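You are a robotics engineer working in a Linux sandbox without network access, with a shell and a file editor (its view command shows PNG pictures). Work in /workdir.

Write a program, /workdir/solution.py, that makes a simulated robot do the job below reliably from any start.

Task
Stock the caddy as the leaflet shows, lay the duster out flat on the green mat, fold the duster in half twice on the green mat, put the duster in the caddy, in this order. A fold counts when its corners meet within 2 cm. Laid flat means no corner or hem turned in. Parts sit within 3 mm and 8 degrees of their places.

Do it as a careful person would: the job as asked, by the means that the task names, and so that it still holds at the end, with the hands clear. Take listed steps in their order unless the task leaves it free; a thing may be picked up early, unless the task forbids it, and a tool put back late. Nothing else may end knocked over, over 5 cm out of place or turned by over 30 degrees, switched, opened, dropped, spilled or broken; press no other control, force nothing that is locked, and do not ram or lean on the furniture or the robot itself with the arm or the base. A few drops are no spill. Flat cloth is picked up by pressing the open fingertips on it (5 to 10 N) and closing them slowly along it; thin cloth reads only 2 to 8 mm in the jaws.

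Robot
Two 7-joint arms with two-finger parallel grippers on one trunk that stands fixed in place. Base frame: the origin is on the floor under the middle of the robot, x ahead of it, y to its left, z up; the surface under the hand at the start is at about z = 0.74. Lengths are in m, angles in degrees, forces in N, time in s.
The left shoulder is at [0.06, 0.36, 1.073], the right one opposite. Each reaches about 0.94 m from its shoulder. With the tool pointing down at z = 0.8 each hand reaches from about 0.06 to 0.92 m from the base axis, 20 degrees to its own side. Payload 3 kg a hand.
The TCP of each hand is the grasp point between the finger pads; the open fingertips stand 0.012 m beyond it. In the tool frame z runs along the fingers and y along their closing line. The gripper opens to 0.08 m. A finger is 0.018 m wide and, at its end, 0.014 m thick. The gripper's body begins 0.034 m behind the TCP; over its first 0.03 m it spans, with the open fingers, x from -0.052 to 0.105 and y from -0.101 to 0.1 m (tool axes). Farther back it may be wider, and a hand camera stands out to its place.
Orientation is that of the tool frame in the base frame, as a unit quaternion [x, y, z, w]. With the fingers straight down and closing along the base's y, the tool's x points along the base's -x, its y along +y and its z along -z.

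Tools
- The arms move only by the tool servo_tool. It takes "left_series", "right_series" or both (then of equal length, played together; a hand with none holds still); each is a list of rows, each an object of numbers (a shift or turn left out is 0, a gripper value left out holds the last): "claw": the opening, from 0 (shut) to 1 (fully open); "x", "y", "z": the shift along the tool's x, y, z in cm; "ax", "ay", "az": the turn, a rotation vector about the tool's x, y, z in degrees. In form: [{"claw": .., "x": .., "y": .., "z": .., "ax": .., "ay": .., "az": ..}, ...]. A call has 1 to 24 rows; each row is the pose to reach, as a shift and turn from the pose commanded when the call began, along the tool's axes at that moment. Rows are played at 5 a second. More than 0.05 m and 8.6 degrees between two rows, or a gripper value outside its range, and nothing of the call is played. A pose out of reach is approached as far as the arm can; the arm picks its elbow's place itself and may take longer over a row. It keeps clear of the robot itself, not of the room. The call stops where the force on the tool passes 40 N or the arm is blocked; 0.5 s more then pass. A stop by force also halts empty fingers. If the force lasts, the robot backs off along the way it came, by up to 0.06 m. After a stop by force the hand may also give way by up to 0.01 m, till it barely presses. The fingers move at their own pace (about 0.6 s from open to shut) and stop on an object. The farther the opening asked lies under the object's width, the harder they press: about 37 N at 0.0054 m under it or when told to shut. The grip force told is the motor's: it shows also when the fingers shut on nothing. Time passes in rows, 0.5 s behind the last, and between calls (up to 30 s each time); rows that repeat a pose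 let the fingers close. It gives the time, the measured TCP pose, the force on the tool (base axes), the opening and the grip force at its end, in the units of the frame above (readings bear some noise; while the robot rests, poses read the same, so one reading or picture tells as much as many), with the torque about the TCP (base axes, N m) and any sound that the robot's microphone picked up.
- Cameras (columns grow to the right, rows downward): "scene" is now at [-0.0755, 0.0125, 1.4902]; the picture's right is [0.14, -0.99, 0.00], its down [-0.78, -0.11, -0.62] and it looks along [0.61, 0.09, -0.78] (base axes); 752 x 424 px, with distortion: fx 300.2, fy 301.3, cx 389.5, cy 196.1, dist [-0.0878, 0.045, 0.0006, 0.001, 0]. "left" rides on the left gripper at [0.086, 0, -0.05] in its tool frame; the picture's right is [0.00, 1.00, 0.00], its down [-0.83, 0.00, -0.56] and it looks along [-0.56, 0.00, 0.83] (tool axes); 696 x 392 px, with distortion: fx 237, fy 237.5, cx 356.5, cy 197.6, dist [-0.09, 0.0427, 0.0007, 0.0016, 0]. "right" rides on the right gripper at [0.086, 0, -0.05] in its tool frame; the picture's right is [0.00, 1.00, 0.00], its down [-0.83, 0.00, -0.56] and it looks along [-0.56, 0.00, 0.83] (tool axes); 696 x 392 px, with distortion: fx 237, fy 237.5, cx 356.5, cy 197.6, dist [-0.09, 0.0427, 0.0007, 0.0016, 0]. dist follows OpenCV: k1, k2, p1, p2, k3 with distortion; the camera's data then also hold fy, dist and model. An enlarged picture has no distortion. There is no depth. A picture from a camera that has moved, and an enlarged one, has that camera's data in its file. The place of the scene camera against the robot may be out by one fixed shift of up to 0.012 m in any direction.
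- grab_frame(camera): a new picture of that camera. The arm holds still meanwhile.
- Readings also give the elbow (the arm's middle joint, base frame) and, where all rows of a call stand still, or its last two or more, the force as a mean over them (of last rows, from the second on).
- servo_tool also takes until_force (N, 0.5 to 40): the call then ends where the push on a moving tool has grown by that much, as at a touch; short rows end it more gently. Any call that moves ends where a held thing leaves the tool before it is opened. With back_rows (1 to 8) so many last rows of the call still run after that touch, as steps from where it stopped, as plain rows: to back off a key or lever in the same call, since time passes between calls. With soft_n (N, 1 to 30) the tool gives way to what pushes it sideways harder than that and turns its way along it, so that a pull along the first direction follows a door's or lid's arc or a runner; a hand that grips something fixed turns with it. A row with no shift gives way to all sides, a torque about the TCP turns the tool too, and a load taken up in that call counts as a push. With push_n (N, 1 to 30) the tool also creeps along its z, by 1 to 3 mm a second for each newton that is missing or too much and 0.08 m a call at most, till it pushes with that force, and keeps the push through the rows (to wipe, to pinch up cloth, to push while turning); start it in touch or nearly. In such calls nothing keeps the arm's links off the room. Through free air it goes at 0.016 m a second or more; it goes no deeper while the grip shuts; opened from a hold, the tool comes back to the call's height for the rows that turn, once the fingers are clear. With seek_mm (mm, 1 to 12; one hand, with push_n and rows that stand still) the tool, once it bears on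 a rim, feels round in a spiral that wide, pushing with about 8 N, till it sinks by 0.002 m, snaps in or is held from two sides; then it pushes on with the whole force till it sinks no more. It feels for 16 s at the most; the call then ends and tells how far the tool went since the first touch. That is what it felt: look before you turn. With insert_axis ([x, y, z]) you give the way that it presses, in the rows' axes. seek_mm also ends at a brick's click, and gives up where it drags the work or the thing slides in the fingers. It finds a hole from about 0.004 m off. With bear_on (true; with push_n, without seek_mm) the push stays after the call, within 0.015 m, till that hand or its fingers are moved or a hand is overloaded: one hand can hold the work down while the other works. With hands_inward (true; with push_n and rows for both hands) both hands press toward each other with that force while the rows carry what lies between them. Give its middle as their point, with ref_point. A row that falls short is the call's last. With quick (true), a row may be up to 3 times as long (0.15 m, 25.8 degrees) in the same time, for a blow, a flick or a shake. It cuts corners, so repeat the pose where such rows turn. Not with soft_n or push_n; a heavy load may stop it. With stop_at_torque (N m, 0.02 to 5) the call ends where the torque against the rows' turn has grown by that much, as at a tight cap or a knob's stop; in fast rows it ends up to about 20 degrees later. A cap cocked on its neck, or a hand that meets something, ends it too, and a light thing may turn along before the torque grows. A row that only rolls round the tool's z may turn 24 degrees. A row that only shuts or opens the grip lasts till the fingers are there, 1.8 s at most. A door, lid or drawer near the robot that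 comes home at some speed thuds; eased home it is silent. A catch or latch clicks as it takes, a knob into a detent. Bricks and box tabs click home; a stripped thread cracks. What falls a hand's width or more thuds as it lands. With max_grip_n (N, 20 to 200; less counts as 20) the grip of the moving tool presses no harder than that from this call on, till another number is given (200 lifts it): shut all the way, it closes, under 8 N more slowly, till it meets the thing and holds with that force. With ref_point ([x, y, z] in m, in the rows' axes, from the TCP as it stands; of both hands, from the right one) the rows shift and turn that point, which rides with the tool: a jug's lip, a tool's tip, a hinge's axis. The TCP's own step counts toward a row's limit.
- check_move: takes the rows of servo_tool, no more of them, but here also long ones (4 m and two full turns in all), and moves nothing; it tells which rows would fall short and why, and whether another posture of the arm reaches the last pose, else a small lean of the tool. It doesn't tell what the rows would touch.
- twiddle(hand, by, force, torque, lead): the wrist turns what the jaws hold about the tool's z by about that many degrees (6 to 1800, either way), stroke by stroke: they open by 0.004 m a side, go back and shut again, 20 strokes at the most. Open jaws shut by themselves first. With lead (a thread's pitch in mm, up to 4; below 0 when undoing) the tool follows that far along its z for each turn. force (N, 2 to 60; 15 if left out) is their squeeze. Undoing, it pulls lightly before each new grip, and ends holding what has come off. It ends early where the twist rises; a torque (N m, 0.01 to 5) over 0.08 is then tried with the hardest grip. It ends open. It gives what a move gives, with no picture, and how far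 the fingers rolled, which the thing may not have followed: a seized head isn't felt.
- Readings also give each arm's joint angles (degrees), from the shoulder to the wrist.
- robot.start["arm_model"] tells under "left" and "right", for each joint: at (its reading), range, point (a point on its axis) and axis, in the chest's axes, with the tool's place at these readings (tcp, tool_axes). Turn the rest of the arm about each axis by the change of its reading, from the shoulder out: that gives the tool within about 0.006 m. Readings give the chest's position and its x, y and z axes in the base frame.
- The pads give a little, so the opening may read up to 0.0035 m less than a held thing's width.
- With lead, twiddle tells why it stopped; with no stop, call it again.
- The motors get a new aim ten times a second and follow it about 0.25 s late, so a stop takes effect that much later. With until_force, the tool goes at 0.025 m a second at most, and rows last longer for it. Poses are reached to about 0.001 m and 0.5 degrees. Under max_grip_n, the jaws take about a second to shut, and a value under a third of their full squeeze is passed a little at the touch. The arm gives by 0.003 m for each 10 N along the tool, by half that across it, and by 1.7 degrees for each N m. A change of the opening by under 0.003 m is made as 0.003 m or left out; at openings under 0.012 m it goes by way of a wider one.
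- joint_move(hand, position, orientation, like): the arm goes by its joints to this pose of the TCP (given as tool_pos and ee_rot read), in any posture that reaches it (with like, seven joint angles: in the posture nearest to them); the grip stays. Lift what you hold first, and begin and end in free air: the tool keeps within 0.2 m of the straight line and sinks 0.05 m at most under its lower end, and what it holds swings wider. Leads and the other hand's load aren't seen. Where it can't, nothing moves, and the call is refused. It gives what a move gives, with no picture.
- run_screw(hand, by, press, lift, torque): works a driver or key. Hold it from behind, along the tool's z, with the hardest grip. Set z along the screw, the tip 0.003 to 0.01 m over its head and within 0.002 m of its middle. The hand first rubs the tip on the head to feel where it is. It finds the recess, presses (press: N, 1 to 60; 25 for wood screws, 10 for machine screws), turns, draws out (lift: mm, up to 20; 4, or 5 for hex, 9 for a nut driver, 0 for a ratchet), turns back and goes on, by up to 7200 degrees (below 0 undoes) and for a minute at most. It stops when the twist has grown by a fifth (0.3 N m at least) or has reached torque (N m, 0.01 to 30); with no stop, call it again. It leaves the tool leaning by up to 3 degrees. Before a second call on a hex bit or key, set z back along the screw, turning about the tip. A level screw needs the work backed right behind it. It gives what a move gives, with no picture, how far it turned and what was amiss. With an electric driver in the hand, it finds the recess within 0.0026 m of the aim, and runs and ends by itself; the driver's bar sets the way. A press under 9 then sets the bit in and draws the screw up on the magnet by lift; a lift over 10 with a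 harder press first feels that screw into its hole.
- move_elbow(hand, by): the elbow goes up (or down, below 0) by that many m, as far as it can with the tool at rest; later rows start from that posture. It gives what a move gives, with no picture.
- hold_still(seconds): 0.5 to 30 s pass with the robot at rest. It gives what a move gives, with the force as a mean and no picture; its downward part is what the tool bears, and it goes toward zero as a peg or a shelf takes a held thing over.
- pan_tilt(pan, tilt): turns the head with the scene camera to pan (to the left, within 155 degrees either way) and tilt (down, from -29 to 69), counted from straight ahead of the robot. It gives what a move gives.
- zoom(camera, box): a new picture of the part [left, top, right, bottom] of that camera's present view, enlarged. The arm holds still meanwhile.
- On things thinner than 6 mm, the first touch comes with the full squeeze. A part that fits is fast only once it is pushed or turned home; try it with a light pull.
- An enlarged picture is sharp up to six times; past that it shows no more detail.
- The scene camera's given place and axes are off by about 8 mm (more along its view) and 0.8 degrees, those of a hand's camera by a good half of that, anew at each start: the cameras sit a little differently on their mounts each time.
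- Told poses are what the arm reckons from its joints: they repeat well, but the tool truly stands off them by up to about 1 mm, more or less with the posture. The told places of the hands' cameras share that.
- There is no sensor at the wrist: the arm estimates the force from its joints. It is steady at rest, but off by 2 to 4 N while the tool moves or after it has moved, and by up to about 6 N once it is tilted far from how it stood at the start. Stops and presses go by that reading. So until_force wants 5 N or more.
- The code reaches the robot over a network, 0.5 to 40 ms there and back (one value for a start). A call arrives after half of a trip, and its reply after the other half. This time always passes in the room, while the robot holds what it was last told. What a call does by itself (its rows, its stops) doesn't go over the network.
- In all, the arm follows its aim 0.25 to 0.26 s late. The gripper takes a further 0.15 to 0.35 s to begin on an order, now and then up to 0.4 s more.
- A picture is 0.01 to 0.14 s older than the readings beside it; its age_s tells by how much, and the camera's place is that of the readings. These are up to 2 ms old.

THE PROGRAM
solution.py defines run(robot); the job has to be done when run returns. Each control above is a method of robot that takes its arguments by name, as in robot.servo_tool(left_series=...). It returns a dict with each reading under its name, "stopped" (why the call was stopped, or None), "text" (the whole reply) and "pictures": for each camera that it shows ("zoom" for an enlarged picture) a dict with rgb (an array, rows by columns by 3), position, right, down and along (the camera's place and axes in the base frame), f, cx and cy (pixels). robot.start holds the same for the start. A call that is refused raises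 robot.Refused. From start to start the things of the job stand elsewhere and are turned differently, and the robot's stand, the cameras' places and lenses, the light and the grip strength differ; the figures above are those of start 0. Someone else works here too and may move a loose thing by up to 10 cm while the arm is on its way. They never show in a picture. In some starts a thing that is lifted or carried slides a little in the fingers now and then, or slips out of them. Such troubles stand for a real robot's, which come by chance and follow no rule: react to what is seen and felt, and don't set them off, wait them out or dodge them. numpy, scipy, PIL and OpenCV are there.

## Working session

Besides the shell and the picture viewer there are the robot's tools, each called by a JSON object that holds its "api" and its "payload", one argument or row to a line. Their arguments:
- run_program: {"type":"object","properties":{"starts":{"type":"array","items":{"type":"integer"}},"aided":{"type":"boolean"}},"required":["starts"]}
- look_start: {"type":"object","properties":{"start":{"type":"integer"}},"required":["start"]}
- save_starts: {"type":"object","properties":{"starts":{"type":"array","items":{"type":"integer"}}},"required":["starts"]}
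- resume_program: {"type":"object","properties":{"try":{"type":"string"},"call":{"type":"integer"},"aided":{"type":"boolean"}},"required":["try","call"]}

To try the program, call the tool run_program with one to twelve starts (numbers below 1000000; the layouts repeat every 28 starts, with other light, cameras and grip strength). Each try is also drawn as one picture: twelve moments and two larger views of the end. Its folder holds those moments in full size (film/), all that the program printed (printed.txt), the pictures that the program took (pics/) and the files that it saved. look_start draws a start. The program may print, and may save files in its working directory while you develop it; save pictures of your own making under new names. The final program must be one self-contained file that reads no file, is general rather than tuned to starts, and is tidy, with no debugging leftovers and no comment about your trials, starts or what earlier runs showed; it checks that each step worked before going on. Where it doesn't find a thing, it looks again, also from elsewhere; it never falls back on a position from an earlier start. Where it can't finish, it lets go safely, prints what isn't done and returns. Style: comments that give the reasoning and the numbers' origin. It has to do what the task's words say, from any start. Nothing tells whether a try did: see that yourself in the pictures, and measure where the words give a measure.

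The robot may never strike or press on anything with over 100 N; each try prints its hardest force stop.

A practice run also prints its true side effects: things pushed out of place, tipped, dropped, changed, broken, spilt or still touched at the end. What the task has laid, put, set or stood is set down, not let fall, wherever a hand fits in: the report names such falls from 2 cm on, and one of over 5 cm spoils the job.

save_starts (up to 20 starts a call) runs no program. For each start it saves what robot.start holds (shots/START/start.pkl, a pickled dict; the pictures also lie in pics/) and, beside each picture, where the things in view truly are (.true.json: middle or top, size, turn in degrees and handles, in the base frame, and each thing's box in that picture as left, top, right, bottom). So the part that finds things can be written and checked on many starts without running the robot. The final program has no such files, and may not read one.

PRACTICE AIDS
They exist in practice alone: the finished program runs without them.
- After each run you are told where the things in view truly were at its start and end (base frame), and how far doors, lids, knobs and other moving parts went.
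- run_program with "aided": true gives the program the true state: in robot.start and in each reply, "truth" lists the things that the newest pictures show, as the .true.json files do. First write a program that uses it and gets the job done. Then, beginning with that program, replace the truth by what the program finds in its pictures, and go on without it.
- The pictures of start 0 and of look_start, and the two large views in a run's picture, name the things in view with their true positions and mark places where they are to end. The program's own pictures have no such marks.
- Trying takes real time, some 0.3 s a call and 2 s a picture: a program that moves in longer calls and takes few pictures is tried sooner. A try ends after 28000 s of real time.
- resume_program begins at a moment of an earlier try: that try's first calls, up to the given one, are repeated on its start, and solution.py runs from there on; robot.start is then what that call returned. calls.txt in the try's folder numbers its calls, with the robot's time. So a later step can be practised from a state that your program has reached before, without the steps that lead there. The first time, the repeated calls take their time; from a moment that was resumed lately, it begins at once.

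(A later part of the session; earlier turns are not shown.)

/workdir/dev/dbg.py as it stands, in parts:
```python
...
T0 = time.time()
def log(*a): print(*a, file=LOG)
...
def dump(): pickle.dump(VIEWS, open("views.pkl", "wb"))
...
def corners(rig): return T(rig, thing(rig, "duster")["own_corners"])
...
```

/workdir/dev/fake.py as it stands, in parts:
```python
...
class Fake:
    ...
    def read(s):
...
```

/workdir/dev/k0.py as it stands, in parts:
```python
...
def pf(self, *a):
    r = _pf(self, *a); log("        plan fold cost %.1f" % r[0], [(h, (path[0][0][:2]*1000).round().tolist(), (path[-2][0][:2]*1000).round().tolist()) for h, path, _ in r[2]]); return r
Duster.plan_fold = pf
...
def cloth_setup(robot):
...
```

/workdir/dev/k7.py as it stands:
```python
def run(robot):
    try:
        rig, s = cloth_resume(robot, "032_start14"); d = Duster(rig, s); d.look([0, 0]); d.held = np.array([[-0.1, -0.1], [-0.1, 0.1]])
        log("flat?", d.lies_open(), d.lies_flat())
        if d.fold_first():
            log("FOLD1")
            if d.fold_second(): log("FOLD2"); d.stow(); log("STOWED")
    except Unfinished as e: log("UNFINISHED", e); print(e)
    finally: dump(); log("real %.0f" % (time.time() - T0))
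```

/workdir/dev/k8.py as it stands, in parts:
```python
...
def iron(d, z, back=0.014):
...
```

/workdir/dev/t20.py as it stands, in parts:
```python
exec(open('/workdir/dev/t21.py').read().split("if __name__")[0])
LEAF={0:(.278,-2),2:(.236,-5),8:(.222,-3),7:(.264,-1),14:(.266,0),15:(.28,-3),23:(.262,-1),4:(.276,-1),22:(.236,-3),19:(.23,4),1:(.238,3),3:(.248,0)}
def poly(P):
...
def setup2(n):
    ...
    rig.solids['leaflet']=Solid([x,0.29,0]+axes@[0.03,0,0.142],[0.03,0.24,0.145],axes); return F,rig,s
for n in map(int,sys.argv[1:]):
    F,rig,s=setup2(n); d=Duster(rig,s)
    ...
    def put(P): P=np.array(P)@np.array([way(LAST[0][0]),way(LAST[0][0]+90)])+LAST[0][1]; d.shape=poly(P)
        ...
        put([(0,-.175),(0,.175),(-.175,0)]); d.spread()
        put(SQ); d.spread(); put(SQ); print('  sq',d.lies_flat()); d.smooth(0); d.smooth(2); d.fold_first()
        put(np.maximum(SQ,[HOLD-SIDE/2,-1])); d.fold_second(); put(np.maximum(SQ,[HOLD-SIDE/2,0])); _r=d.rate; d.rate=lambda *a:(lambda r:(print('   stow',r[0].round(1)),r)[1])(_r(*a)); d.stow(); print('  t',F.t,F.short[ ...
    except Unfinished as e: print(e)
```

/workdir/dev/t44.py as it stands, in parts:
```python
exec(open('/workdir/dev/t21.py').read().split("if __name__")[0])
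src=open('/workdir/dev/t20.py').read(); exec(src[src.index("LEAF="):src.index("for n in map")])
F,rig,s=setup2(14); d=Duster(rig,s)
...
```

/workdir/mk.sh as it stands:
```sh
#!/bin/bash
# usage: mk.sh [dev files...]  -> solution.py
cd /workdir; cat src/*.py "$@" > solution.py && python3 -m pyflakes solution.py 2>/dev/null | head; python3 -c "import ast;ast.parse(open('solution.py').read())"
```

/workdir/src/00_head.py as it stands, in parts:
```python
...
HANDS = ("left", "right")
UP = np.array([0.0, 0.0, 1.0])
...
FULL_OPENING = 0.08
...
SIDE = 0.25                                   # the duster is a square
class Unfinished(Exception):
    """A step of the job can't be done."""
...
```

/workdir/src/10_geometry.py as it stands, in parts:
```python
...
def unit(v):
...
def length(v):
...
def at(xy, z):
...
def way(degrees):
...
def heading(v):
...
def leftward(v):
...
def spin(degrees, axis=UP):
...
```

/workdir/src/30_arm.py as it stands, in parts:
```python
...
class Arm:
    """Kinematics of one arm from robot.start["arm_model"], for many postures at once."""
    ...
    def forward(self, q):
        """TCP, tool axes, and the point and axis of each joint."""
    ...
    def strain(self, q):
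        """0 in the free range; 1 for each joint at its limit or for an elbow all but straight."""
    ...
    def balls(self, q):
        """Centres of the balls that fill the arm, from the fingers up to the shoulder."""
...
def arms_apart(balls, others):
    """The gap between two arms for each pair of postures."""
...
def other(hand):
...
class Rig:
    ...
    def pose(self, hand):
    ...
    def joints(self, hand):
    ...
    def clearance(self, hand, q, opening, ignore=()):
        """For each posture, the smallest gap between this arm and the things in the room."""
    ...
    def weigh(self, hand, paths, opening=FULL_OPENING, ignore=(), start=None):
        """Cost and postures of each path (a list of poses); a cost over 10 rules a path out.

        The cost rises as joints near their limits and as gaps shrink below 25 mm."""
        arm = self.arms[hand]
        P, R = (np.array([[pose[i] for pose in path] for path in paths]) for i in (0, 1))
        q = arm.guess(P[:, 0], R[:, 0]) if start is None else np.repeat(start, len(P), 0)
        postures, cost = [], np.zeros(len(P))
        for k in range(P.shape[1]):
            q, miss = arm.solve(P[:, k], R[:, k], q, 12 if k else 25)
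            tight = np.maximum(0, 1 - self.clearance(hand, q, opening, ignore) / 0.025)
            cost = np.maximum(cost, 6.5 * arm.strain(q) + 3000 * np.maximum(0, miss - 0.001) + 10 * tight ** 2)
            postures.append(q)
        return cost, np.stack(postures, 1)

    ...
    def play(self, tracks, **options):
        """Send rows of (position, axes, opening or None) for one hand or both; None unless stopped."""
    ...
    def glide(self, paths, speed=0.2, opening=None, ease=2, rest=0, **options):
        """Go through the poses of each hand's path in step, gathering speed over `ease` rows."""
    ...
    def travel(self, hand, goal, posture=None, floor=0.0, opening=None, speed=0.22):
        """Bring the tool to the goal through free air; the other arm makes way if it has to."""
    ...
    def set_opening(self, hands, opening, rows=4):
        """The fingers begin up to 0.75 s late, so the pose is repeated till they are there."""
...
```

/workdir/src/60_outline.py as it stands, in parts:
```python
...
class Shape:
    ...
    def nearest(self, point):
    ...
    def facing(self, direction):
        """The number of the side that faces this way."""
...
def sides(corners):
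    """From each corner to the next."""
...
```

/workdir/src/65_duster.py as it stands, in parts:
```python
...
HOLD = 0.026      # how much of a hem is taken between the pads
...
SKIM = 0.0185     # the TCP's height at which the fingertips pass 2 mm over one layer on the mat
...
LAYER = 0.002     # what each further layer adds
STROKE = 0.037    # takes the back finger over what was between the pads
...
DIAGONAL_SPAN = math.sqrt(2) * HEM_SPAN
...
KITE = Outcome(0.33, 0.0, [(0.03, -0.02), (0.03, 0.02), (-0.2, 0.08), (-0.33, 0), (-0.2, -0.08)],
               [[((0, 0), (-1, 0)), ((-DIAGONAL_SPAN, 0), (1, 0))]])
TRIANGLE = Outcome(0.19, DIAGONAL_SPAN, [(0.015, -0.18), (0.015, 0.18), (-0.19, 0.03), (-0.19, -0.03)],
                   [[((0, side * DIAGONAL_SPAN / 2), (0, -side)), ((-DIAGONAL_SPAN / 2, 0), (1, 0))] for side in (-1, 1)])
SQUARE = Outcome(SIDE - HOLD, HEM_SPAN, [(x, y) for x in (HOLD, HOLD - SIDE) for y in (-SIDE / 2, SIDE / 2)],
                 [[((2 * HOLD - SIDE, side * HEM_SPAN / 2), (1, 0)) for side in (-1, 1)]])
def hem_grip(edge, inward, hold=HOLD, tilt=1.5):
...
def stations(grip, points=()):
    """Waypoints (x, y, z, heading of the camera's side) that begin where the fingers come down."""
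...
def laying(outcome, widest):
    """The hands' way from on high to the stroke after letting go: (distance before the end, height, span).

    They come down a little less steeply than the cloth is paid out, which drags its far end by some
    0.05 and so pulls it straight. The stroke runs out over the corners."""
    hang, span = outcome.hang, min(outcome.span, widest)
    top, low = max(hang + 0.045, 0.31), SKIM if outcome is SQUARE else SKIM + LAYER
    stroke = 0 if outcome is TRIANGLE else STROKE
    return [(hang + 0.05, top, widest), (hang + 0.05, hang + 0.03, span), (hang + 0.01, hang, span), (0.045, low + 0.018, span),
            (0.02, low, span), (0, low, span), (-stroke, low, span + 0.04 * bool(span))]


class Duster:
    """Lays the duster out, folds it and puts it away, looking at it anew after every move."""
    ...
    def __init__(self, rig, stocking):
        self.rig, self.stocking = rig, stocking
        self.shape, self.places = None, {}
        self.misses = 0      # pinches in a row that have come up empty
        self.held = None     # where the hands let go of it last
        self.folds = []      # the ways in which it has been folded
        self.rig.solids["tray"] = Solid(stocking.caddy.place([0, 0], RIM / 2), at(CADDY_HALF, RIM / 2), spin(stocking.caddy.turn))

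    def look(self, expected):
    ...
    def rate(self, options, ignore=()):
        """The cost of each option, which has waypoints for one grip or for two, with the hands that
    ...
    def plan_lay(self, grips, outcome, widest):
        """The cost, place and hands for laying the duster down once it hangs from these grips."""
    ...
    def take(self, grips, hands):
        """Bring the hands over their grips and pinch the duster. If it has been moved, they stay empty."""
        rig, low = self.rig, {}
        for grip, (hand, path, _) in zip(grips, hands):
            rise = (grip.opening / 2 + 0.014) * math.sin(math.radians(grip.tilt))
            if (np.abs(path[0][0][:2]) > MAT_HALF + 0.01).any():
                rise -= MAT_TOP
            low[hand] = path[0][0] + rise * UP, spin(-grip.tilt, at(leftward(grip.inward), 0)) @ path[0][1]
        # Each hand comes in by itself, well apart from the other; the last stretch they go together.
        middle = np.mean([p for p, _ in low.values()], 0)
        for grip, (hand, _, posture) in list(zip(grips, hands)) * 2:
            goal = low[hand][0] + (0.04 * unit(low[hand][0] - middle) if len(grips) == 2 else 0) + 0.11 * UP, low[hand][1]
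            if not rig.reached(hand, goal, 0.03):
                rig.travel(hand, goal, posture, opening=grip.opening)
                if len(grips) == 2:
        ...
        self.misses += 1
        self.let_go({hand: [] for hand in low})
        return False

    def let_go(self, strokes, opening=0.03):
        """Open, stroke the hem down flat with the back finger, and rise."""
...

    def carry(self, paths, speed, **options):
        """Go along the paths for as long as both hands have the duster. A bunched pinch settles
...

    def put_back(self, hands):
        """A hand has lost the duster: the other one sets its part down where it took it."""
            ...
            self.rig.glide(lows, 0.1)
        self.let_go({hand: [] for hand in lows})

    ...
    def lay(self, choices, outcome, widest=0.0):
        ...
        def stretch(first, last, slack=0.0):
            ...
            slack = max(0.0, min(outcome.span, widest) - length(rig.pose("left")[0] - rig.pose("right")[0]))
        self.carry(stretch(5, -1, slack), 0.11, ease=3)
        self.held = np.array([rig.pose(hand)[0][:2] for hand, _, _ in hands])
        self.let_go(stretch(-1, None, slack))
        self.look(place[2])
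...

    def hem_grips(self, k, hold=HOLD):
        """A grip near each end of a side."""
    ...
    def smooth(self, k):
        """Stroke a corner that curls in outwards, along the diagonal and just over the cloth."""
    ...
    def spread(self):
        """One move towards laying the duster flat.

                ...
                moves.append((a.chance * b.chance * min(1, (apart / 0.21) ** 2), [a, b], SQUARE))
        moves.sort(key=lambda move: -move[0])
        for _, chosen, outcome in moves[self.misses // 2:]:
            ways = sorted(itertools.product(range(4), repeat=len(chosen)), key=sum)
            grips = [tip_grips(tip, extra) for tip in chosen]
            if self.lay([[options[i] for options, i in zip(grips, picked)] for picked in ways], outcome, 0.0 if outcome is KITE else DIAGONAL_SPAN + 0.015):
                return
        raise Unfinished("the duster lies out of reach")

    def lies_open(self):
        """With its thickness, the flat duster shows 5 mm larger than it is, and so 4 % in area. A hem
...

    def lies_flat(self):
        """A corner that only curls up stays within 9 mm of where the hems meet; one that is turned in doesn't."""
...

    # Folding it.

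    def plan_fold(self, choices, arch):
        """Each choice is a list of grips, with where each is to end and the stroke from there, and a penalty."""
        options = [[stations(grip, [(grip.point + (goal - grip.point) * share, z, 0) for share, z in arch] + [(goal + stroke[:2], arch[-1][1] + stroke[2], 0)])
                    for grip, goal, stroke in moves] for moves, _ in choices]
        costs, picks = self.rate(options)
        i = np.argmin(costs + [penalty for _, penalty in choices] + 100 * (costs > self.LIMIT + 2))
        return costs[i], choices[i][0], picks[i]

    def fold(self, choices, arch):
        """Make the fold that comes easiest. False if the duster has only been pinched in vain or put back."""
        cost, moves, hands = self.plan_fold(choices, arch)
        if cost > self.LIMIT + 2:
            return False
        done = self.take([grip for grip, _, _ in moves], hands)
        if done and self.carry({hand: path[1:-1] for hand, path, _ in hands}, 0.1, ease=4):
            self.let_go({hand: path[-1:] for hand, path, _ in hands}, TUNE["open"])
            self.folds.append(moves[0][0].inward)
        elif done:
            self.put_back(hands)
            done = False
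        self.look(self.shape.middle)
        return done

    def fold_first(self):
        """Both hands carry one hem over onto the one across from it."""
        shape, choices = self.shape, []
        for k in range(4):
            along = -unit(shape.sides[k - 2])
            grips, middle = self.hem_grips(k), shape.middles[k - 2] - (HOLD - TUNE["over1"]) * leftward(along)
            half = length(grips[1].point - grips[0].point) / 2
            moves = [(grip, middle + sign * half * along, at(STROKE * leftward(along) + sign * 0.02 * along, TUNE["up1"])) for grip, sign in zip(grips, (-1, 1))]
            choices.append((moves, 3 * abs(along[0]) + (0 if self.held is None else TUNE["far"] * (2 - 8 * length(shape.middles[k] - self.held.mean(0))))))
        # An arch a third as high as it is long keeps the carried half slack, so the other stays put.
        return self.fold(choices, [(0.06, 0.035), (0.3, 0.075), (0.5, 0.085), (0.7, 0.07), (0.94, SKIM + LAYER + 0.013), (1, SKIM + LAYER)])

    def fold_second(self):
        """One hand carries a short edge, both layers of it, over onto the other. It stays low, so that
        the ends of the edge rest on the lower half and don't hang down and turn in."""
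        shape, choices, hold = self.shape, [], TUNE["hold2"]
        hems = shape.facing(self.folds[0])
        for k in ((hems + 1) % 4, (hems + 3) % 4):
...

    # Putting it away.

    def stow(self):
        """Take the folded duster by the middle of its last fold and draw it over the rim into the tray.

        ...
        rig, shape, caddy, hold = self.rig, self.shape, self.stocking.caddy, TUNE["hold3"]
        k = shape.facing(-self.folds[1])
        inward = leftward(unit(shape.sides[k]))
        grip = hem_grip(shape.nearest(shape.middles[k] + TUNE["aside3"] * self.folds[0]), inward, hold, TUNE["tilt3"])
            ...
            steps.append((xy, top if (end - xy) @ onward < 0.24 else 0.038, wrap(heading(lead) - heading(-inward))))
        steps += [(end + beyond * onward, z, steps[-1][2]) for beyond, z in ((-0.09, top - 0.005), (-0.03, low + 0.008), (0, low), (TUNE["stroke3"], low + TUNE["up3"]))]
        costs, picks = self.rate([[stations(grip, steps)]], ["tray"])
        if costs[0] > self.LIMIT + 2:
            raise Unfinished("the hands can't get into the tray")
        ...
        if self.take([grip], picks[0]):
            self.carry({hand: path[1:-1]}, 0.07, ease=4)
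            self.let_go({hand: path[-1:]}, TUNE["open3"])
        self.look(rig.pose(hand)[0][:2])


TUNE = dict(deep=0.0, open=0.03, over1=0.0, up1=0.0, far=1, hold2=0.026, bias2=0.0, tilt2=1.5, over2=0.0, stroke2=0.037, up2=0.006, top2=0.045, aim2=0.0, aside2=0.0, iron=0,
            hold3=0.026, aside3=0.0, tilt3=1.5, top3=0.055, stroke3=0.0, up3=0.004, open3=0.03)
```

View /workdir/view/m.png

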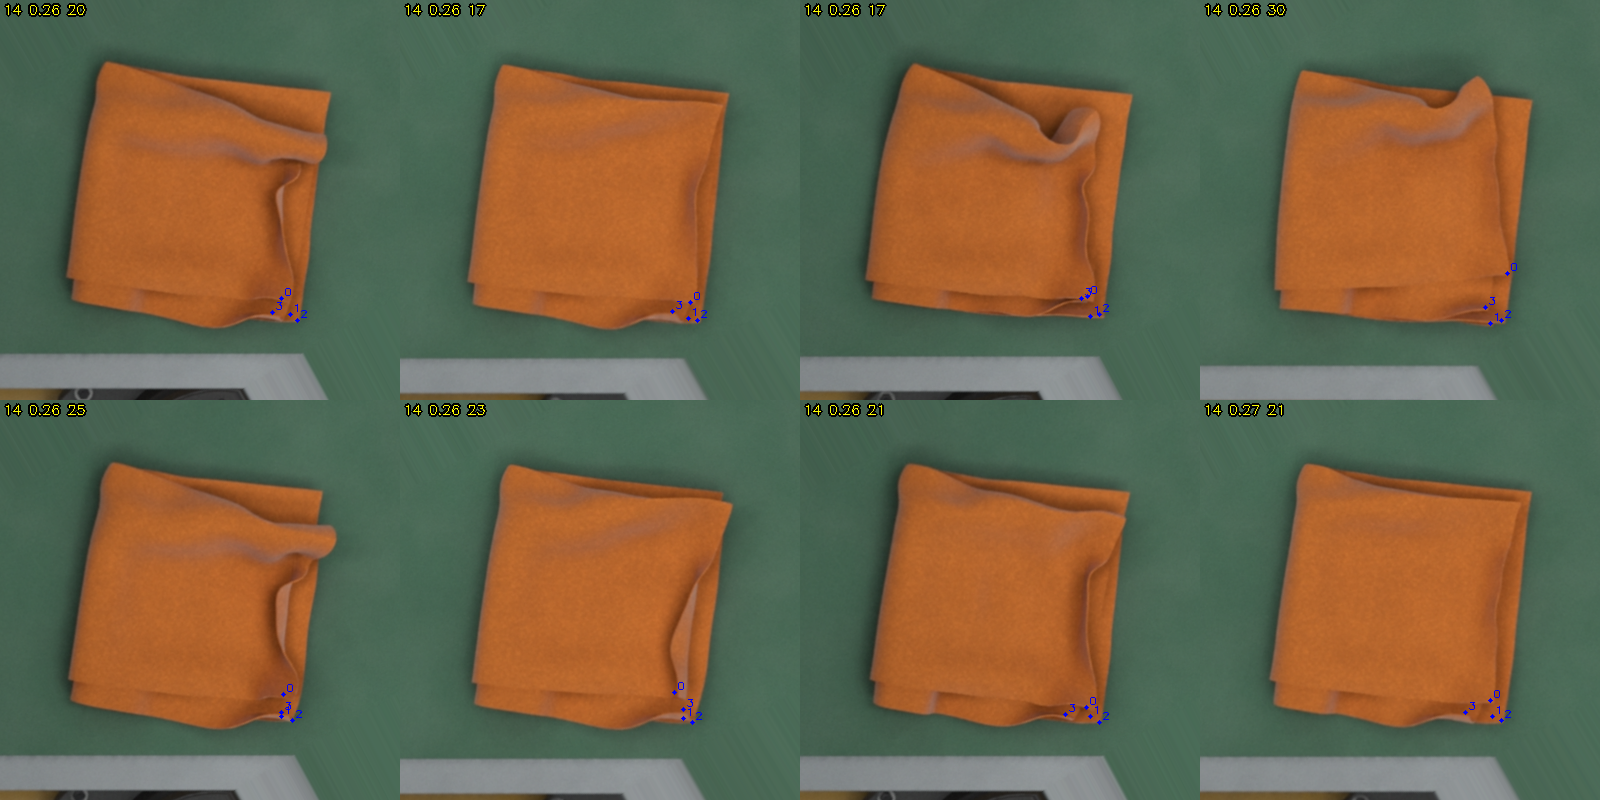

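```bash
cd /workdir && python3 - <<'E'
s=open('src/30_arm.py').read()
s=s.replace("cost = np.maximum(cost, 6.5 * arm.strain(q) + 3000","cost = np.maximum(cost, 5.5 * np.tanh(1.3 * arm.strain(q)) + 3000")
s=s.replace("The cost rises as joints near their limits and as gaps shrink below 25 mm.","The cost rises to 5.5 as joints near their limits, and to 10 as a gap shrinks from 25 mm to nil.")
open('src/30_arm.py','w').write(s)
s=open('src/65_duster.py').read()
s=s.replace('''        self.held = None ''','''        self.setbacks = 0    # moves in a row that were to end as a square and didn't
        self.held = None ''')
s=s.replace('''        moves.sort(key=lambda move: -move[0])
        for _, chosen, outcome in moves[self.misses // 2:]:''','''        # The two corners at a triangle's apex may be pinched together time after time: then start afresh.
        moves.sort(key=lambda move: -move[0] - (self.setbacks >= 2 and move[2] is KITE))
        for _, chosen, outcome in moves[self.misses // 2:]:''')
s=s.replace('''0.0 if outcome is KITE else DIAGONAL_SPAN + 0.015):
                return
''','''0.0 if outcome is KITE else DIAGONAL_SPAN + 0.015):
                if not self.misses:
                    self.setbacks = self.setbacks + 1 if outcome is SQUARE and self.shape.area < 0.75 * SIDE ** 2 else 0
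                return
''')
a=s.index("    def lies_flat"); b=s.index("    # Folding it.")
s=s[:a]+'''    def lay_flat(self):
        """A corner that only curls up stays within 9 mm of where the hems meet; one that is turned in doesn't."""
        for _ in range(TUNE["moves"]):
            if self.lies_open() and self.shape.shortfalls.max() > 0.009:
                for k in np.flatnonzero(self.shape.shortfalls > 0.009):
                    self.smooth(k)
                self.look(self.shape.middle)
            if self.lies_open() and self.shape.shortfalls.max() < 0.009:
                return
            self.spread()
        raise Unfinished("the duster won't lie flat")

'''+s[b:]
s=s.replace('''    # Putting it away.
''','''    def iron(self):
        """Set the shut fingertips on the middle of the carried edge and spread them to its ends."""
        rig, shape = self.rig, self.shape
        k = shape.facing(self.folds[-1])
        point = shape.middles[k] + 0.014 * leftward(unit(shape.sides[k]))
        costs, picks = self.rate([[[(*point, z, heading(shape.sides[k]) + 90) for z in (0.11, 0.04, TUNE["iron"])]]])
        (hand, path, posture), = picks[0]
        if costs[0] < self.LIMIT and rig.travel(hand, path[0], posture, opening=0.002):
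            rig.glide({hand: [path[1]]}, 0.15)
            rig.glide({hand: [path[2]]}, 0.03, ease=1)
            rig.play({hand: [(*path[2], opening) for opening in np.minimum(np.arange(1, 12) * 0.01, FULL_OPENING)]})
            rig.glide({hand: [path[1], path[0]]}, 0.1)
        self.look(shape.middle)

    # Putting it away.
''')
s=s[:s.index("TUNE = dict")]+'''TUNE = dict(moves=12, deep=0.0, open=0.03, over1=0.0, up1=0.0, far=1, hold2=0.034, bias2=0.0, tilt2=1.5, over2=0.005, stroke2=0.045, up2=0.003, top2=0.04, aim2=0.004, aside2=0.012, iron=0.0225,
            hold3=0.026, aside3=0.0, tilt3=1.5, top3=0.055, stroke3=0.0, up3=0.004, open3=0.03)
'''
open('src/65_duster.py','w').write(s)
s=open('dev/t20.py').read()
s=s.replace("d.lies_flat()","d.lies_open()").replace("d.fold_second();","d.fold_second(); d.iron();")
open('dev/t20.py','w').write(s)
E
cat > dev/k9.py <<'E'
_sm = Duster.smooth
def sm(self, k):
    log("        smooth", k, (self.shape.corners[k] * 1000).round()); return _sm(self, k)
Duster.smooth = sm
def run(robot):
    try:
        rig, s = cloth_setup(robot); d = Duster(rig, s); d.look([0.28, -0.02])
        d.lay_flat(); log("FLAT", rig.n)
        if d.fold_first() or d.fold_first():
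            log("FOLD1", rig.n, d.folds[0])
            if d.fold_second() or d.fold_second():
                log("FOLD2", rig.n, d.folds[1]); d.iron(); log("IRON", rig.n); d.stow(); log("STOWED", rig.n)
    except Unfinished as e: log("UNFINISHED", e); print(e)
    finally: dump(); log("real %.0f" % (time.time() - T0))
E
./mk.sh dev/dbg.py dev/k0.py dev/k9.py; python3 dev/t20.py 4 23 2>&1 | cut -c1-200
```

```text
4
   plan 0.33 cost 0.0 (150, [0.0, 0.0], 0.0) [('right', [208.0, -22.0], -108, [-130.0, 75.0])] 2.3s
   plan 0.19 cost 0.0 (60, [0.0, -0.02], 5.2) [('left', [-142.0, 83.0], 63, [-89.0, 133.0]), ('right', [145.0, -84.0], -120, [177.0, -21.0])] 4.5s
   plan 0.224 cost 9.2 (258, [0.0, 0.0], 0.1) [('right', [-40.0, -89.0], 151, [86.0, -119.0]), ('left', [-103.0, 137.0], 39, [-127.0, -74.0])] 5.1s
   plan 0.19 cost 0.1 (60, [0.0, -0.02], 5.2) [('right', [187.0, -31.0], -95, [177.0, -21.0]), ('left', [-103.0, 137.0], 39, [-89.0, 133.0])] 3.1s
   plan 0.224 cost 9.6 (258, [0.0, 0.009], 0.6) [('left', [-151.0, -80.0], 150, [-123.0, -66.0]), ('right', [24.0, -181.0], 150, [82.0, -110.0])] 4.4s
   plan 0.224 cost 9.7 (258, [0.0, 0.009], 0.6) [('right', [140.0, 20.0], 150, [82.0, -110.0]), ('left', [-35.0, 121.0], 150, [-123.0, -66.0])] 4.6s
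   plan 0.224 cost 9.1 (258, [0.0, 0.0], 0.1) [('right', [27.0, -190.0], 152, [86.0, -119.0]), ('left', [-169.0, -73.0], 104, [-127.0, -74.0])] 4.3s
   plan 0.224 cost 9.2 (258, [0.0, 0.0], 0.1) [('right', [157.0, 14.0], 104, [86.0, -119.0]), ('left', [-50.0, 133.0], -165, [-127.0, -74.0])] 4.7s
   plan 0.19 cost 0.4 (60, [0.0, -0.02], 5.2) [('right', [27.0, -190.0], 152, [177.0, -21.0]), ('left', [-50.0, 133.0], 15, [-89.0, 133.0])] 3.3s
  sq False
   fold cost 3.6 [('left', [-151.0, -80.0], 150, [-44.0, 106.0]), ('right', [24.0, -181.0], 150, [131.0, 5.0])]
   fold cost 0.0 [('right', [-71.0, 80.0], -120, [111.0, -20.0])]
   stow [2.3]
  t 254.39999999999546 []
23
   plan 0.33 cost 0.0 (225, [0.0, 0.0], 0.1) [('left', [208.0, -22.0], -108, [-106.0, -106.0])] 2.2s
   plan 0.19 cost 5.8 (135, [0.06, -0.04], 1.7) [('right', [-117.0, -116.0], -42, [-111.0, -87.0]), ('left', [118.0, 118.0], 135, [107.0, 131.0])] 4.4s
   plan 0.224 cost 4.8 (168, [0.0, 0.0], 0.0) [('right', [116.0, -96.0], -134, [-119.0, -86.0]), ('left', [126.0, 129.0], -65, [-74.0, 127.0])] 5.5s
   plan 0.224 cost 6.9 (168, [0.0, 0.009], 0.1) [('right', [92.0, -123.0], -102, [-119.0, -73.0]), ('left', [134.0, 75.0], 78, [-75.0, 132.0])] 4.5s
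  sq True
   fold cost 7.5 [('left', [-92.0, 132.0], 78, [118.0, 87.0]), ('right', [-134.0, -66.0], -102, [76.0, -110.0])]
Traceback (most recent call last):
  File "/workdir/dev/t20.py", line 28, in <module>
    put(np.maximum(SQ,[HOLD-SIDE/2,-1])); d.fold_second(); d.iron(); put(np.maximum(SQ,[HOLD-SIDE/2,0])); _r=d.rate; d.rate=lambda *a:(lambda r:(print('   stow',r[0].round(1)),r)[1])(_r(*a)); d.stow()
                                          ~~~~~~~~~~~~~^^
  File "/workdir/solution.py", line 1892, in fold_second
    hems = shape.facing(self.folds[0])
                        ~~~~~~~~~~^^^
IndexError: list index out of range
```

```bash
cd /workdir && cat > dev/t45.py <<'E'
exec(open('/workdir/dev/t21.py').read().split("if __name__")[0])
src=open('/workdir/dev/t20.py').read(); exec(src[src.index("LEAF="):src.index("for n in map")])
def explain(rig,picks):
    Q={}
    for h,path,q in picks:
        c,qs=rig.weigh(h,[path],0.04); qs=qs[0]; Q[h]=qs; arm=rig.arms[h]
        print('  ',h,'xyz',[(p*1000).round().astype(int).tolist() for p,R in path]); print('     strain',arm.strain(qs).round(1),'miss',(1000*np.linalg.norm(arm.forward(qs)[0]-[p for p,R in path],axis=1)).round(),'clear',(1000*rig.clearance(h,qs,0.04)).round())
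        print('     q',np.degrees(qs[np.argmax(arm.strain(qs))]).round(),np.degrees(arm.low).round(),np.degrees(arm.high).round())
    if len(Q)==2: print('   apart',(1000*arms_apart(*(rig.arms[h].balls(Q[h]) for h in HANDS))).round())
for n,t in ((4,-12),(23,-12)):
    F,rig,s=setup2(n); d=Duster(rig,s); A=spin(t)[:2,:2]; d.shape=poly(np.array([[-1,-1],[1,-1],[1,1],[-1,1]])*0.125@A.T); os.chdir('/tmp')
    for k in range(4):
        c,place,picks=d.plan_lay(d.hem_grips(k),SQUARE,0.21); print(n,k,c,place[0])
    explain(rig,picks)
    def pf(choices,arch):
        for ch in choices:
            r=Duster.plan_fold(d,[ch],arch); print('fold',ch[0][0][0].inward,r[0])
            if r[0]<12: explain(rig,r[2])
        return 99,0,0
    d.plan_fold=pf; d.fold_first()
E
python3 dev/t45.py 2>&1 | cut -c1-260
```

```text
4 0 15.69283641799396 258
4 1 409.30055500142225 258
4 2 9.655524349406477 258
4 3 87.17378638319126 258
   left xyz [[-93, 122, 18], [-78, 136, 124], [-85, 180, 264], [-62, 192, 310], [-66, 193, 310], [-66, 193, 254], [-75, 154, 224], [-114, -31, 36], [-119, -55, 18], [-123, -75, 18], [-151, -107, 18]]
     strain [0. 0. 0. 0. 0. 0. 0. 0. 0. 0. 0.] miss [0. 0. 0. 0. 0. 0. 0. 0. 0. 0. 0.] clear [ 23.  98. 100. 100. 100. 100. 100. 100. 100. 100. 100.]
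     q [ 54.  54.   0.  83.  -0.  43. -93.] [-164.  -99. -164.    6. -164.  -33. -209.] [164.  99. 164. 174. 164. 179. 119.]
   right xyz [[-135, -75, 18], [-89, -66, 124], [25, 11, 264], [135, 150, 310], [139, 149, 310], [139, 149, 254], [131, 110, 224], [91, -75, 36], [86, -99, 18], [82, -119, 18], [94, -159, 18]]
     strain [1. 1. 0. 0. 0. 0. 0. 0. 0. 0. 0.] miss [25. 15.  0.  0.  0.  0.  0.  0.  0.  0.  0.] clear [100. 100. 100. 100. 100. 100. 100.  50.  23.  14.   2.]
     q [  8.  14.   0. 174.  -0. -11. -25.] [-164.  -99. -164.    6. -164.  -33. -209.] [164.  99. 164. 174. 164. 179. 119.]
   apart [73. 84. 92. 42. 49. 49. 46. 22. 19. 17. 43.]
fold [0.2079 0.9781] 15.410226336482726
fold [-0.9781  0.2079] 629.7356422747414
fold [-0.2079 -0.9781] 14.003667164764776
fold [ 0.9781 -0.2079] 485.6968458140452
23 0 6.431847099442828 168
23 1 6.84569086216367 168
23 2 108.77951898032188 180
23 3 6.273656754519324 168
   left xyz [[-93, 122, 18], [-49, 114, 124], [58, 95, 264], [192, 71, 310], [193, 75, 310], [193, 75, 254], [154, 84, 224], [-31, 123, 36], [-55, 128, 18], [-75, 132, 18], [-107, 160, 18]]
     strain [0.6 0.2 0.  0.  0.  0.  0.  0.  0.  0.2 1. ] miss [0. 0. 0. 0. 0. 0. 0. 0. 0. 0. 1.] clear [ 22. 100. 100.  95.  94.  61.  88.  40.  23.  23.  23.]
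     q [  -3.   15.   -1.  174.   -1.   -9. -105.] [-164.  -99. -164.    6. -164.  -33. -209.] [164.  99. 164. 174. 164. 179. 119.]
   right xyz [[-135, -75, 18], [-91, -83, 124], [16, -102, 264], [150, -126, 310], [149, -130, 310], [149, -130, 254], [110, -122, 224], [-75, -82, 36], [-99, -77, 18], [-119, -73, 18], [-159, -85, 18]]
     strain [0. 0. 0. 0. 0. 0. 0. 0. 0. 0. 0.] miss [0. 0. 0. 0. 0. 0. 0. 0. 0. 0. 0.] clear [100. 100. 100.  87.  86.  53.  91. 100. 100. 100. 100.]
     q [ 64.  34.   0. 123.   0.  23. -14.] [-164.  -99. -164.    6. -164.  -33. -209.] [164.  99. 164. 174. 164. 179. 119.]
   apart [ 80.  81.  83.  85.  91.  91.  91.  85.  84.  84. 114.]
fold [0.2079 0.9781] 103.02026563861078
fold [-0.9781  0.2079] 20.207957668058597
fold [-0.2079 -0.9781] 102.81483707610818
fold [ 0.9781 -0.2079] 7.44975061339173
   left xyz [[-93, 122, 18], [-64, 117, 35], [-18, 107, 75], [21, 99, 85], [60, 90, 70], [106, 81, 33], [118, 78, 20], [158, 90, 20]]
     strain [0.6 0.2 0.  0.  0.  0.  0.  0. ] miss [0. 0. 0. 0. 0. 0. 0. 0.] clear [22. 39. 79. 73. 49. 23. 22. 14.]
     q [  4.  15.  -0. 172.   0.  -7. -98.] [-164.  -99. -164.    6. -164.  -33. -209.] [164.  99. 164. 174. 164. 179. 119.]
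   right xyz [[-135, -75, 18], [-106, -81, 35], [-60, -91, 75], [-21, -99, 85], [18, -107, 70], [64, -117, 33], [76, -119, 20], [108, -147, 20]]
     strain [0. 0. 0. 0. 0. 0. 0. 0.] miss [0. 0. 0. 0. 0. 0. 0. 0.] clear [100. 100. 100. 100.  85.  43.  28.   4.]
     q [ 64.  34.   0. 123.   0.  23. -14.] [-164.  -99. -164.    6. -164.  -33. -209.] [164.  99. 164. 174. 164. 179. 119.]
   apart [ 80.  81.  83.  83.  84.  85.  85. 119.]
```

```bash
cd /workdir && python3 - <<'E'
s=open('src/65_duster.py').read()
def rep(a,b,n=1):
    global s
    assert s.count(a)>=1,a
    s=s.replace(a,b)
rep('''    """The hands' way from on high to the stroke after letting go: (distance before the end, height, span).

    They come down a little less steeply than the cloth is paid out, which drags its far end by some
    0.05 and so pulls it straight. The stroke runs out over the corners."""''','''    """The hands' way from on high to where they let go: (distance before the end, height, span).

    They come down a little less steeply than the cloth is paid out, which drags its far end by some
    0.05 and so pulls it straight."""''')
rep('''    stroke = 0 if outcome is TRIANGLE else STROKE
''','')
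rep("(0.02, low, span), (0, low, span), (-stroke, low, span + 0.04 * bool(span))]","(0.02, low, span), (0, low, span)]")
a=s.index("    def let_go"); b=s.index("    def carry")
s=s[:a]+'''    def let_go(self, hands, stroke=np.zeros(3), opening=0.03):
        """Open, stroke the hem down flat with the back finger as far as there is room, and rise.
        Two hands draw apart meanwhile, so that they run out over the corners."""
        rig, ends = self.rig, {}
        rig.set_opening(hands, opening)
        middle = np.mean([rig.pose(hand)[0] for hand in hands], 0)
        for hand in hands:
            p, R = rig.pose(hand)
            poses = [(p + share * (stroke + (0.02 * unit(p - middle) if len(hands) == 2 else 0)), R) for share in np.linspace(1, 0, 6)]
            costs = rig.weigh(hand, [[pose] for pose in poses], opening, ["tray"], rig.joints(hand))[0]
            ends[hand] = poses[np.argmax(costs <= max(self.LIMIT, costs[-1]))]
        rig.glide({hand: [(p, R), (p + 0.03 * UP, R)] for hand, (p, R) in ends.items()}, 0.06, ease=1)
        rig.glide({hand: [(at(p, max(p[2] + 0.04, 0.12)), R)] for hand, (p, R) in ends.items()}, 0.15)

'''+s[b:]
rep("self.let_go({hand: [] for hand in low})","self.let_go(low)")
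rep("self.let_go({hand: [] for hand in lows})","self.let_go(lows)")
rep("self.carry(stretch(5, -1, slack), 0.11, ease=3)","self.carry(stretch(5, None, slack), 0.11, ease=3)")
rep("self.let_go(stretch(-1, None, slack))","self.let_go([hand for hand, _, _ in hands], at(way(place[0]), 0) * (0 if outcome is TRIANGLE else STROKE))")
a=s.index("    def plan_fold"); b=s.index("    def iron")
s=s[:a]+'''    def plan_fold(self, choices, arch):
        """Each choice is a list of grips with where each is to end, the stroke from there, and a penalty."""
        options = [[stations(grip, [(grip.point + (goal - grip.point) * share, z, 0) for share, z in arch]) for grip, goal in moves]
                   for moves, _, _ in choices]
        costs, picks = self.rate(options)
        i = np.argmin(costs + [penalty for _, _, penalty in choices] + 100 * (costs > self.LIMIT))
        return costs[i], choices[i], picks[i]

    def fold(self, choices, arch):
        """Make the fold that comes easiest. False if the duster has only been pinched in vain or put back."""
        cost, (moves, stroke, _), hands = self.plan_fold(choices, arch)
        if cost > self.LIMIT:
            return False
        done = self.take([grip for grip, _ in moves], hands)
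        if done and self.carry({hand: path[1:] for hand, path, _ in hands}, 0.1, ease=4):
            self.let_go([hand for hand, _, _ in hands], stroke)
            self.folds.append(moves[0][0].inward)
        elif done:
            self.put_back(hands)
            done = False
        self.look(self.shape.middle)
        return done

    def fold_first(self):
        """Both hands carry one hem over onto the one across from it."""
        shape, choices = self.shape, []
        for k in range(4):
            along = -unit(shape.sides[k - 2])
            onward = leftward(along)
            grips, middle = self.hem_grips(k), shape.middles[k - 2] - (HOLD - TUNE["over1"]) * onward
            half = length(grips[1].point - grips[0].point) / 2
            penalty = 3 * abs(onward[1]) + onward[1] + (0 if self.held is None else TUNE["far"] * (2 - 8 * length(shape.middles[k] - self.held.mean(0))))
            choices.append(([(grip, middle + sign * half * along) for grip, sign in zip(grips, (-1, 1))], at(STROKE * onward, TUNE["up1"]), penalty))
        # An arch a third as high as it is long keeps the carried half slack, so the other stays put.
        return self.fold(choices, [(0.06, 0.035), (0.3, 0.075), (0.5, 0.085), (0.7, 0.07), (0.94, SKIM + LAYER + 0.013), (1, SKIM + LAYER)])

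    def fold_second(self):
        """One hand carries a short edge, both layers of it, over onto the other. It stays low, so that
        the ends of the edge rest on the lower half and don't hang down and turn in."""
        shape, choices, hold = self.shape, [], TUNE["hold2"]
        hems = shape.facing(self.folds[0])
        for k in ((hems + 1) % 4, (hems + 3) % 4):
            start, end = (shape.middles[i] + TUNE["bias2"] * self.folds[0] for i in (k, k - 2))
            inward, onward = leftward(unit(shape.sides[k])), unit(end - start)
            goal = end - (hold - TUNE["over2"]) * onward + TUNE["aim2"] * self.folds[0]
            stroke = at(TUNE["stroke2"] * onward + TUNE["aside2"] * self.folds[0], TUNE["up2"])
            choices.append(([(hem_grip(shape.nearest(start), inward, hold, TUNE["tilt2"]), goal)], stroke, 2 * inward[1]))
        top = TUNE["top2"]
        return self.fold(choices, [(0.06, 0.033), (0.3, top), (0.5, top), (0.7, top - 0.003), (0.94, 0.033), (1, SKIM + 3 * LAYER)])

'''+s[b:]
rep("        k = shape.facing(-self.folds[1])\n","        k = shape.facing(-self.folds[int(self.folds[1][1] < self.folds[0][1] + 0.3)])\n")
rep("(0, low), (TUNE[\"stroke3\"], low + TUNE[\"up3\"]))]","(0, low))]")
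rep("if costs[0] > self.LIMIT + 2:","if costs[0] > self.LIMIT:")
rep("self.carry({hand: path[1:-1]}, 0.07, ease=4)\n            self.let_go({hand: path[-1:]}, TUNE[\"open3\"])","self.carry({hand: path[1:]}, 0.07, ease=4)\n            self.let_go([hand])")
open('src/65_duster.py','w').write(s)
s=open('dev/k0.py').read()
s=s.replace("(path[-2][0][:2]*1000)","(path[-1][0][:2]*1000)")
open('dev/k0.py','w').write(s)
s=open('dev/t20.py').read()
s=s.replace("(path[-2][0][:2]*1000)","(path[-1][0][:2]*1000)")
s=s.replace("put(np.maximum(SQ,[HOLD-SIDE/2,-1])); d.fold_second(); d.iron(); put(np.maximum(SQ,[HOLD-SIDE/2,0]));","half(); d.fold_second(); half(); d.iron();")
s=s.replace("    try:\n","    def half():\n        C=d.shape.corners; f=d.folds[-1]; d.shape=poly(C+np.maximum(0,(d.shape.middle-C)@f)[:,None]*f)\n    try:\n")
open('dev/t20.py','w').write(s)
E
./mk.sh dev/dbg.py dev/k0.py dev/k9.py; python3 dev/t20.py 4 23 2>&1 | cut -c1-200; tail -12 /tmp/log.txt | cut -c1-250
```

```text
4
   plan 0.33 cost 0.0 (150, [0.0, 0.0], 0.0) [('right', [208.0, -22.0], -108, [-130.0, 75.0])] 2.0s
   plan 0.19 cost 0.0 (60, [0.0, -0.02], 5.2) [('left', [-142.0, 83.0], 63, [-89.0, 133.0]), ('right', [145.0, -84.0], -120, [177.0, -21.0])] 4.0s
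   plan 0.224 cost 4.8 (258, [0.0, 0.009], 0.6) [('right', [-40.0, -89.0], 151, [86.0, -110.0]), ('left', [-103.0, 137.0], 39, [-127.0, -65.0])] 4.4s
   plan 0.224 cost 4.8 (258, [0.0, 0.009], 0.6) [('left', [-97.0, 140.0], 80, [-127.0, -65.0]), ('right', [142.0, 101.0], -58, [86.0, -110.0])] 3.9s
  sq True
   fold cost 13.3 [('right', [123.0, 101.0], 168, [78.0, -109.0]), ('left', [-75.0, 143.0], 168, [-119.0, -67.0])]
Traceback (most recent call last):
  File "/workdir/dev/t20.py", line 30, in <module>
    half(); d.fold_second(); half(); d.iron(); _r=d.rate; d.rate=lambda *a:(lambda r:(print('   stow',r[0].round(1)),r)[1])(_r(*a)); d.stow(); print('  t',F.t,F.short[:5])
    ~~~~^^
  File "/workdir/dev/t20.py", line 23, in half
    C=d.shape.corners; f=d.folds[-1]; d.shape=poly(C+np.maximum(0,(d.shape.middle-C)@f)[:,None]*f)
                         ~~~~~~~^^^^
IndexError: list index out of range
        pinch left True w 0.0 z 14.4 F [0. 0. 0.] open 31
 106.9 call 45 take True [('right', [-32.0, -75.0], 'slide', 0.0), ('left', [-93.0, 125.0], 'slide', 0.0)]
        let go span 0.217 [('right', 0.0, [86.0, -110.0, 18.0]), ('left', 0.0, [-127.0, -65.0, 19.0])]
        tips [([-96, 157], 0.98, 'c3:689'), ([148, 105], 0.98, 'c3:605'), ([96, -139], 0.9, 'c3:852'), ([-148, -87], 0.9, 'c3:913')]
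        plan 2 span 0.216->0.323 SQUARE cost 4.8 (258, [0.0, 0.009], 0.6) cpu 3.8
        pinch left True w 0.0 z 14.3 F [0. 0. 0.] open 28
        pinch right True w 0.0 z 14.4 F [0. 0. 0.] open 31
 151.5 call 63 take True [('left', [-83.0, 138.0], 'slide', 0.0), ('right', [128.0, 92.0], 'slide', 0.0)]
        let go span 0.217 [('left', 0.0, [-127.0, -65.0, 19.0]), ('right', 0.0, [86.0, -110.0, 18.0])]
        smooth 0 [-148.  -87.]
        smooth 2 [148. 105.]
        plan fold cost 13.3 [('right', [123.0, 101.0], [78.0, -109.0]), ('left', [-75.0, 143.0], [-119.0, -67.0])]
```

```bash
cd /workdir && grep -h "model gap" runs/03[45]*/log.txt | cut -c1-230 | head -12; ls -d runs/*start4 runs/*start23; cat >> dev/t45.py <<'E'
E
python3 - <<'E'
import sys; sys.argv=['x']
src=open('/workdir/dev/t45.py').read(); exec(src[:src.index("for n,t in")])
F,rig,s=setup2(4); d=Duster(rig,s); os.chdir('/tmp')
for t,c in ((-12,[0,0.009]),(-12,[-0.009,0.02]),(-6,[-0.01,0.02]),(0,[-0.025,0.035]),(-20,[0,0.0])):
    A=spin(t)[:2,:2]; d.shape=poly(np.array([[-1,-1],[1,-1],[1,1],[-1,1]])*0.125@A.T+c)
    def pf(choices,arch):
        for ch in choices:
            r=Duster.plan_fold(d,[ch],arch)
            if r[0]<30:
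                Q={h:rig.weigh(h,[p],0.04)[1][0] for h,p,q in r[2]}; B=[rig.arms[h].balls(Q[h]) for h in HANDS]
                g=np.linalg.norm(B[0][:,:,None]-B[1][:,None],axis=-1)-Arm.RADII[:,None]-Arm.RADII
                print(t,c,'fold',ch[0][0][0].inward,'%.1f'%r[0],(1000*g.min((1,2))).round(),[np.unravel_index(np.argmin(x),x.shape) for x in g[[0,-1]]],[round(float(rig.weigh(h,[p],0.04)[0][0]),1) for h,p,q in r[2]])
        return 99,(0,0,0),0
    d.plan_fold=pf; d.fold_first()
E
```

```text
runs/021_start23
runs/021_start4
runs/023_start4
runs/024_start23
runs/024_start4
runs/027_start4
runs/032_start23
-12 [0, 0.009] fold [0.2079 0.9781] 13.1 [11. 15. 22. 27. 32. 35. 35.] [(np.int64(9), np.int64(11)), (np.int64(2), np.int64(1))] [0.0, 0.9]
-12 [0, 0.009] fold [-0.2079 -0.9781] 13.3 [35. 35. 31. 27. 21. 14. 13.] [(np.int64(2), np.int64(1)), (np.int64(9), np.int64(11))] [7.6, 1.3]
-12 [-0.009, 0.02] fold [0.2079 0.9781] 11.8 [13. 17. 24. 29. 34. 35. 35.] [(np.int64(9), np.int64(11)), (np.int64(2), np.int64(1))] [0.2, 3.5]
-12 [-0.009, 0.02] fold [-0.2079 -0.9781] 12.7 [35. 35. 34. 29. 24. 17. 15.] [(np.int64(2), np.int64(1)), (np.int64(9), np.int64(11))] [8.7, 5.9]
-6 [-0.01, 0.02] fold [0.1045 0.9945] 18.1 [ 6.  9. 14. 21. 27. 32. 33.] [(np.int64(9), np.int64(11)), (np.int64(9), np.int64(11))] [0.0, 8.0]
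-6 [-0.01, 0.02] fold [-0.1045 -0.9945] 17.4 [35. 32. 27. 21. 14.  9.  8.] [(np.int64(9), np.int64(11)), (np.int64(9), np.int64(11))] [10.2, 2.0]
0 [-0.025, 0.035] fold [-0.  1.] 23.3 [ 1.  3.  8. 15. 23. 29. 30.] [(np.int64(10), np.int64(12)), (np.int64(9), np.int64(11))] [0.0, 10.7]
0 [-0.025, 0.035] fold [-0. -1.] 23.4 [31. 28. 23. 15.  8.  3.  3.] [(np.int64(9), np.int64(11)), (np.int64(10), np.int64(12))] [15.1, 3.8]
-20 [0, 0.0] fold [0.342  0.9397] 7.2 [20. 24. 31. 35. 35. 35. 35.] [(np.int64(9), np.int64(11)), (np.int64(2), np.int64(1))] [0.0, 0.0]
-20 [0, 0.0] fold [-0.342  -0.9397] 6.4 [35. 35. 35. 35. 30. 23. 21.] [(np.int64(2), np.int64(1)), (np.int64(9), np.int64(11))] [0.0, 1.2]
```

```bash
cd /workdir && grep -H "model gap" runs/*/log.txt | cut -c1-260 | head -20; grep -h "meet the other" runs/0[23]*/log.txt | cut -c1-260 | head -8; cat runs/027_start4/log.txt | cut -c1-200 | head -40
```

```text
   call 50 servo_tool | right hand out of reach, approached as far as the arm can: row 6 (row 6: the arm would meet the other arm; short by 0.038 m and 6.0 degrees) [('right', [-75.0, -135.0, 245.0], [-1.0, -1.0, -2.0])]
   call 51 servo_tool | right hand out of reach, approached as far as the arm can: row 1 (row 1: the arm would meet the other arm; short by 0.021 m and 0.0 degrees) [('right', [-74.0, -135.0, 245.0], [-2.0, -1.0, -2.0])]
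   call 52 servo_tool | right hand out of reach, approached as far as the arm can: row 1 (row 1: the arm would meet the other arm; short by 0.021 m and 0.0 degrees) [('right', [-74.0, -135.0, 245.0], [-1.0, -1.0, -2.0])]
   call 53 servo_tool | right hand out of reach, approached as far as the arm can: row 1 (row 1: the arm would meet the other arm; short by 0.021 m and 0.0 degrees) [('right', [-74.0, -135.0, 245.0], [-1.0, -1.0, -2.0])]
   call 54 servo_tool | right hand out of reach, approached as far as the arm can: row 1 (row 1: the arm would meet the other arm; short by 0.021 m and 0.0 degrees) [('right', [-74.0, -135.0, 245.0], [-1.0, -1.0, -2.0])]
   call 55 servo_tool | right hand out of reach, approached as far as the arm can: row 1 (row 1: the arm would meet the other arm; short by 0.021 m and 0.0 degrees) [('right', [-74.0, -135.0, 245.0], [-1.0, -1.0, -2.0])]
   call 56 servo_tool | left hand out of reach, approached as far as the arm can: row 15 (row 15: the arm would meet the other arm; short by 0.01 m and 7.0 degrees) [('left', [-96.0, -14.0, 360.0], [-0.0, -0.0, 1.0])]
   call 57 servo_tool | right hand out of reach, approached as far as the arm can: row 2 (row 2: the arm would meet the other arm; short by 0.034 m and 1.0 degrees) [('right', [-74.0, -135.0, 267.0], [-1.0, -1.0, -3.0])]
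fine [ 0.463  -0.3675  0.74  ] -44.98198820316965 [-0.0003  0.0027  0.002  -0.004   0.0126 -0.0076]
leaflet [0.3407 0.2887 0.1232]
   call 18 servo_tool stopped: None t: 40.1
left_tool_pos: [0.4422, -0.3425, 1.0221]
left_ee_rot: [0.984, 0.176, 0.011, 0.02]
left_ft_force: [0.4, -0.2, 0.2]
left_moment: [-0.07, 0.05, 0.0]
left_width: 0.08
left_grip_force: 0.1
left_joi
   call 19 servo_tool stopped: None t: 41.0
left_tool_pos: [0.44, -0.3434, 1.0233]
left_ee_rot: [0.984, 0.176, 0.004, 0.022]
left_ft_force: [0.2, 0.8, -1.0]
left_moment: [-0.08, -0.01, -0.04]
left_width: 0.08
left_grip_force: 0.0
left_j
   call 20 servo_tool stopped: None t: 42.0
left_tool_pos: [0.4392, -0.3437, 1.0234]
left_ee_rot: [0.985, 0.173, 0.008, 0.021]
left_ft_force: [-0.5, 0.9, -0.5]
left_moment: [0.01, -0.15, -0.04]
left_width: 0.08
left_grip_force: 0.1
left
   call 22 servo_tool stopped: None t: 44.3
left_tool_pos: [0.5647, -0.288, 0.8667]
left_ee_rot: [0.984, 0.175, 0.016, 0.031]
left_ft_force: [-1.1, 0.0, -1.8]
left_moment: [0.05, -0.14, 0.04]
left_width: 0.08
left_grip_force: 0.0
left_j
   call 23 servo_tool stopped: None t: 45.5
left_tool_pos: [0.5706, -0.2841, 0.8564]
left_ee_rot: [0.984, 0.174, 0.016, 0.032]
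left_ft_force: [0.2, 0.6, -1.0]
left_moment: [-0.13, -0.12, -0.11]
left_width: 0.08
```

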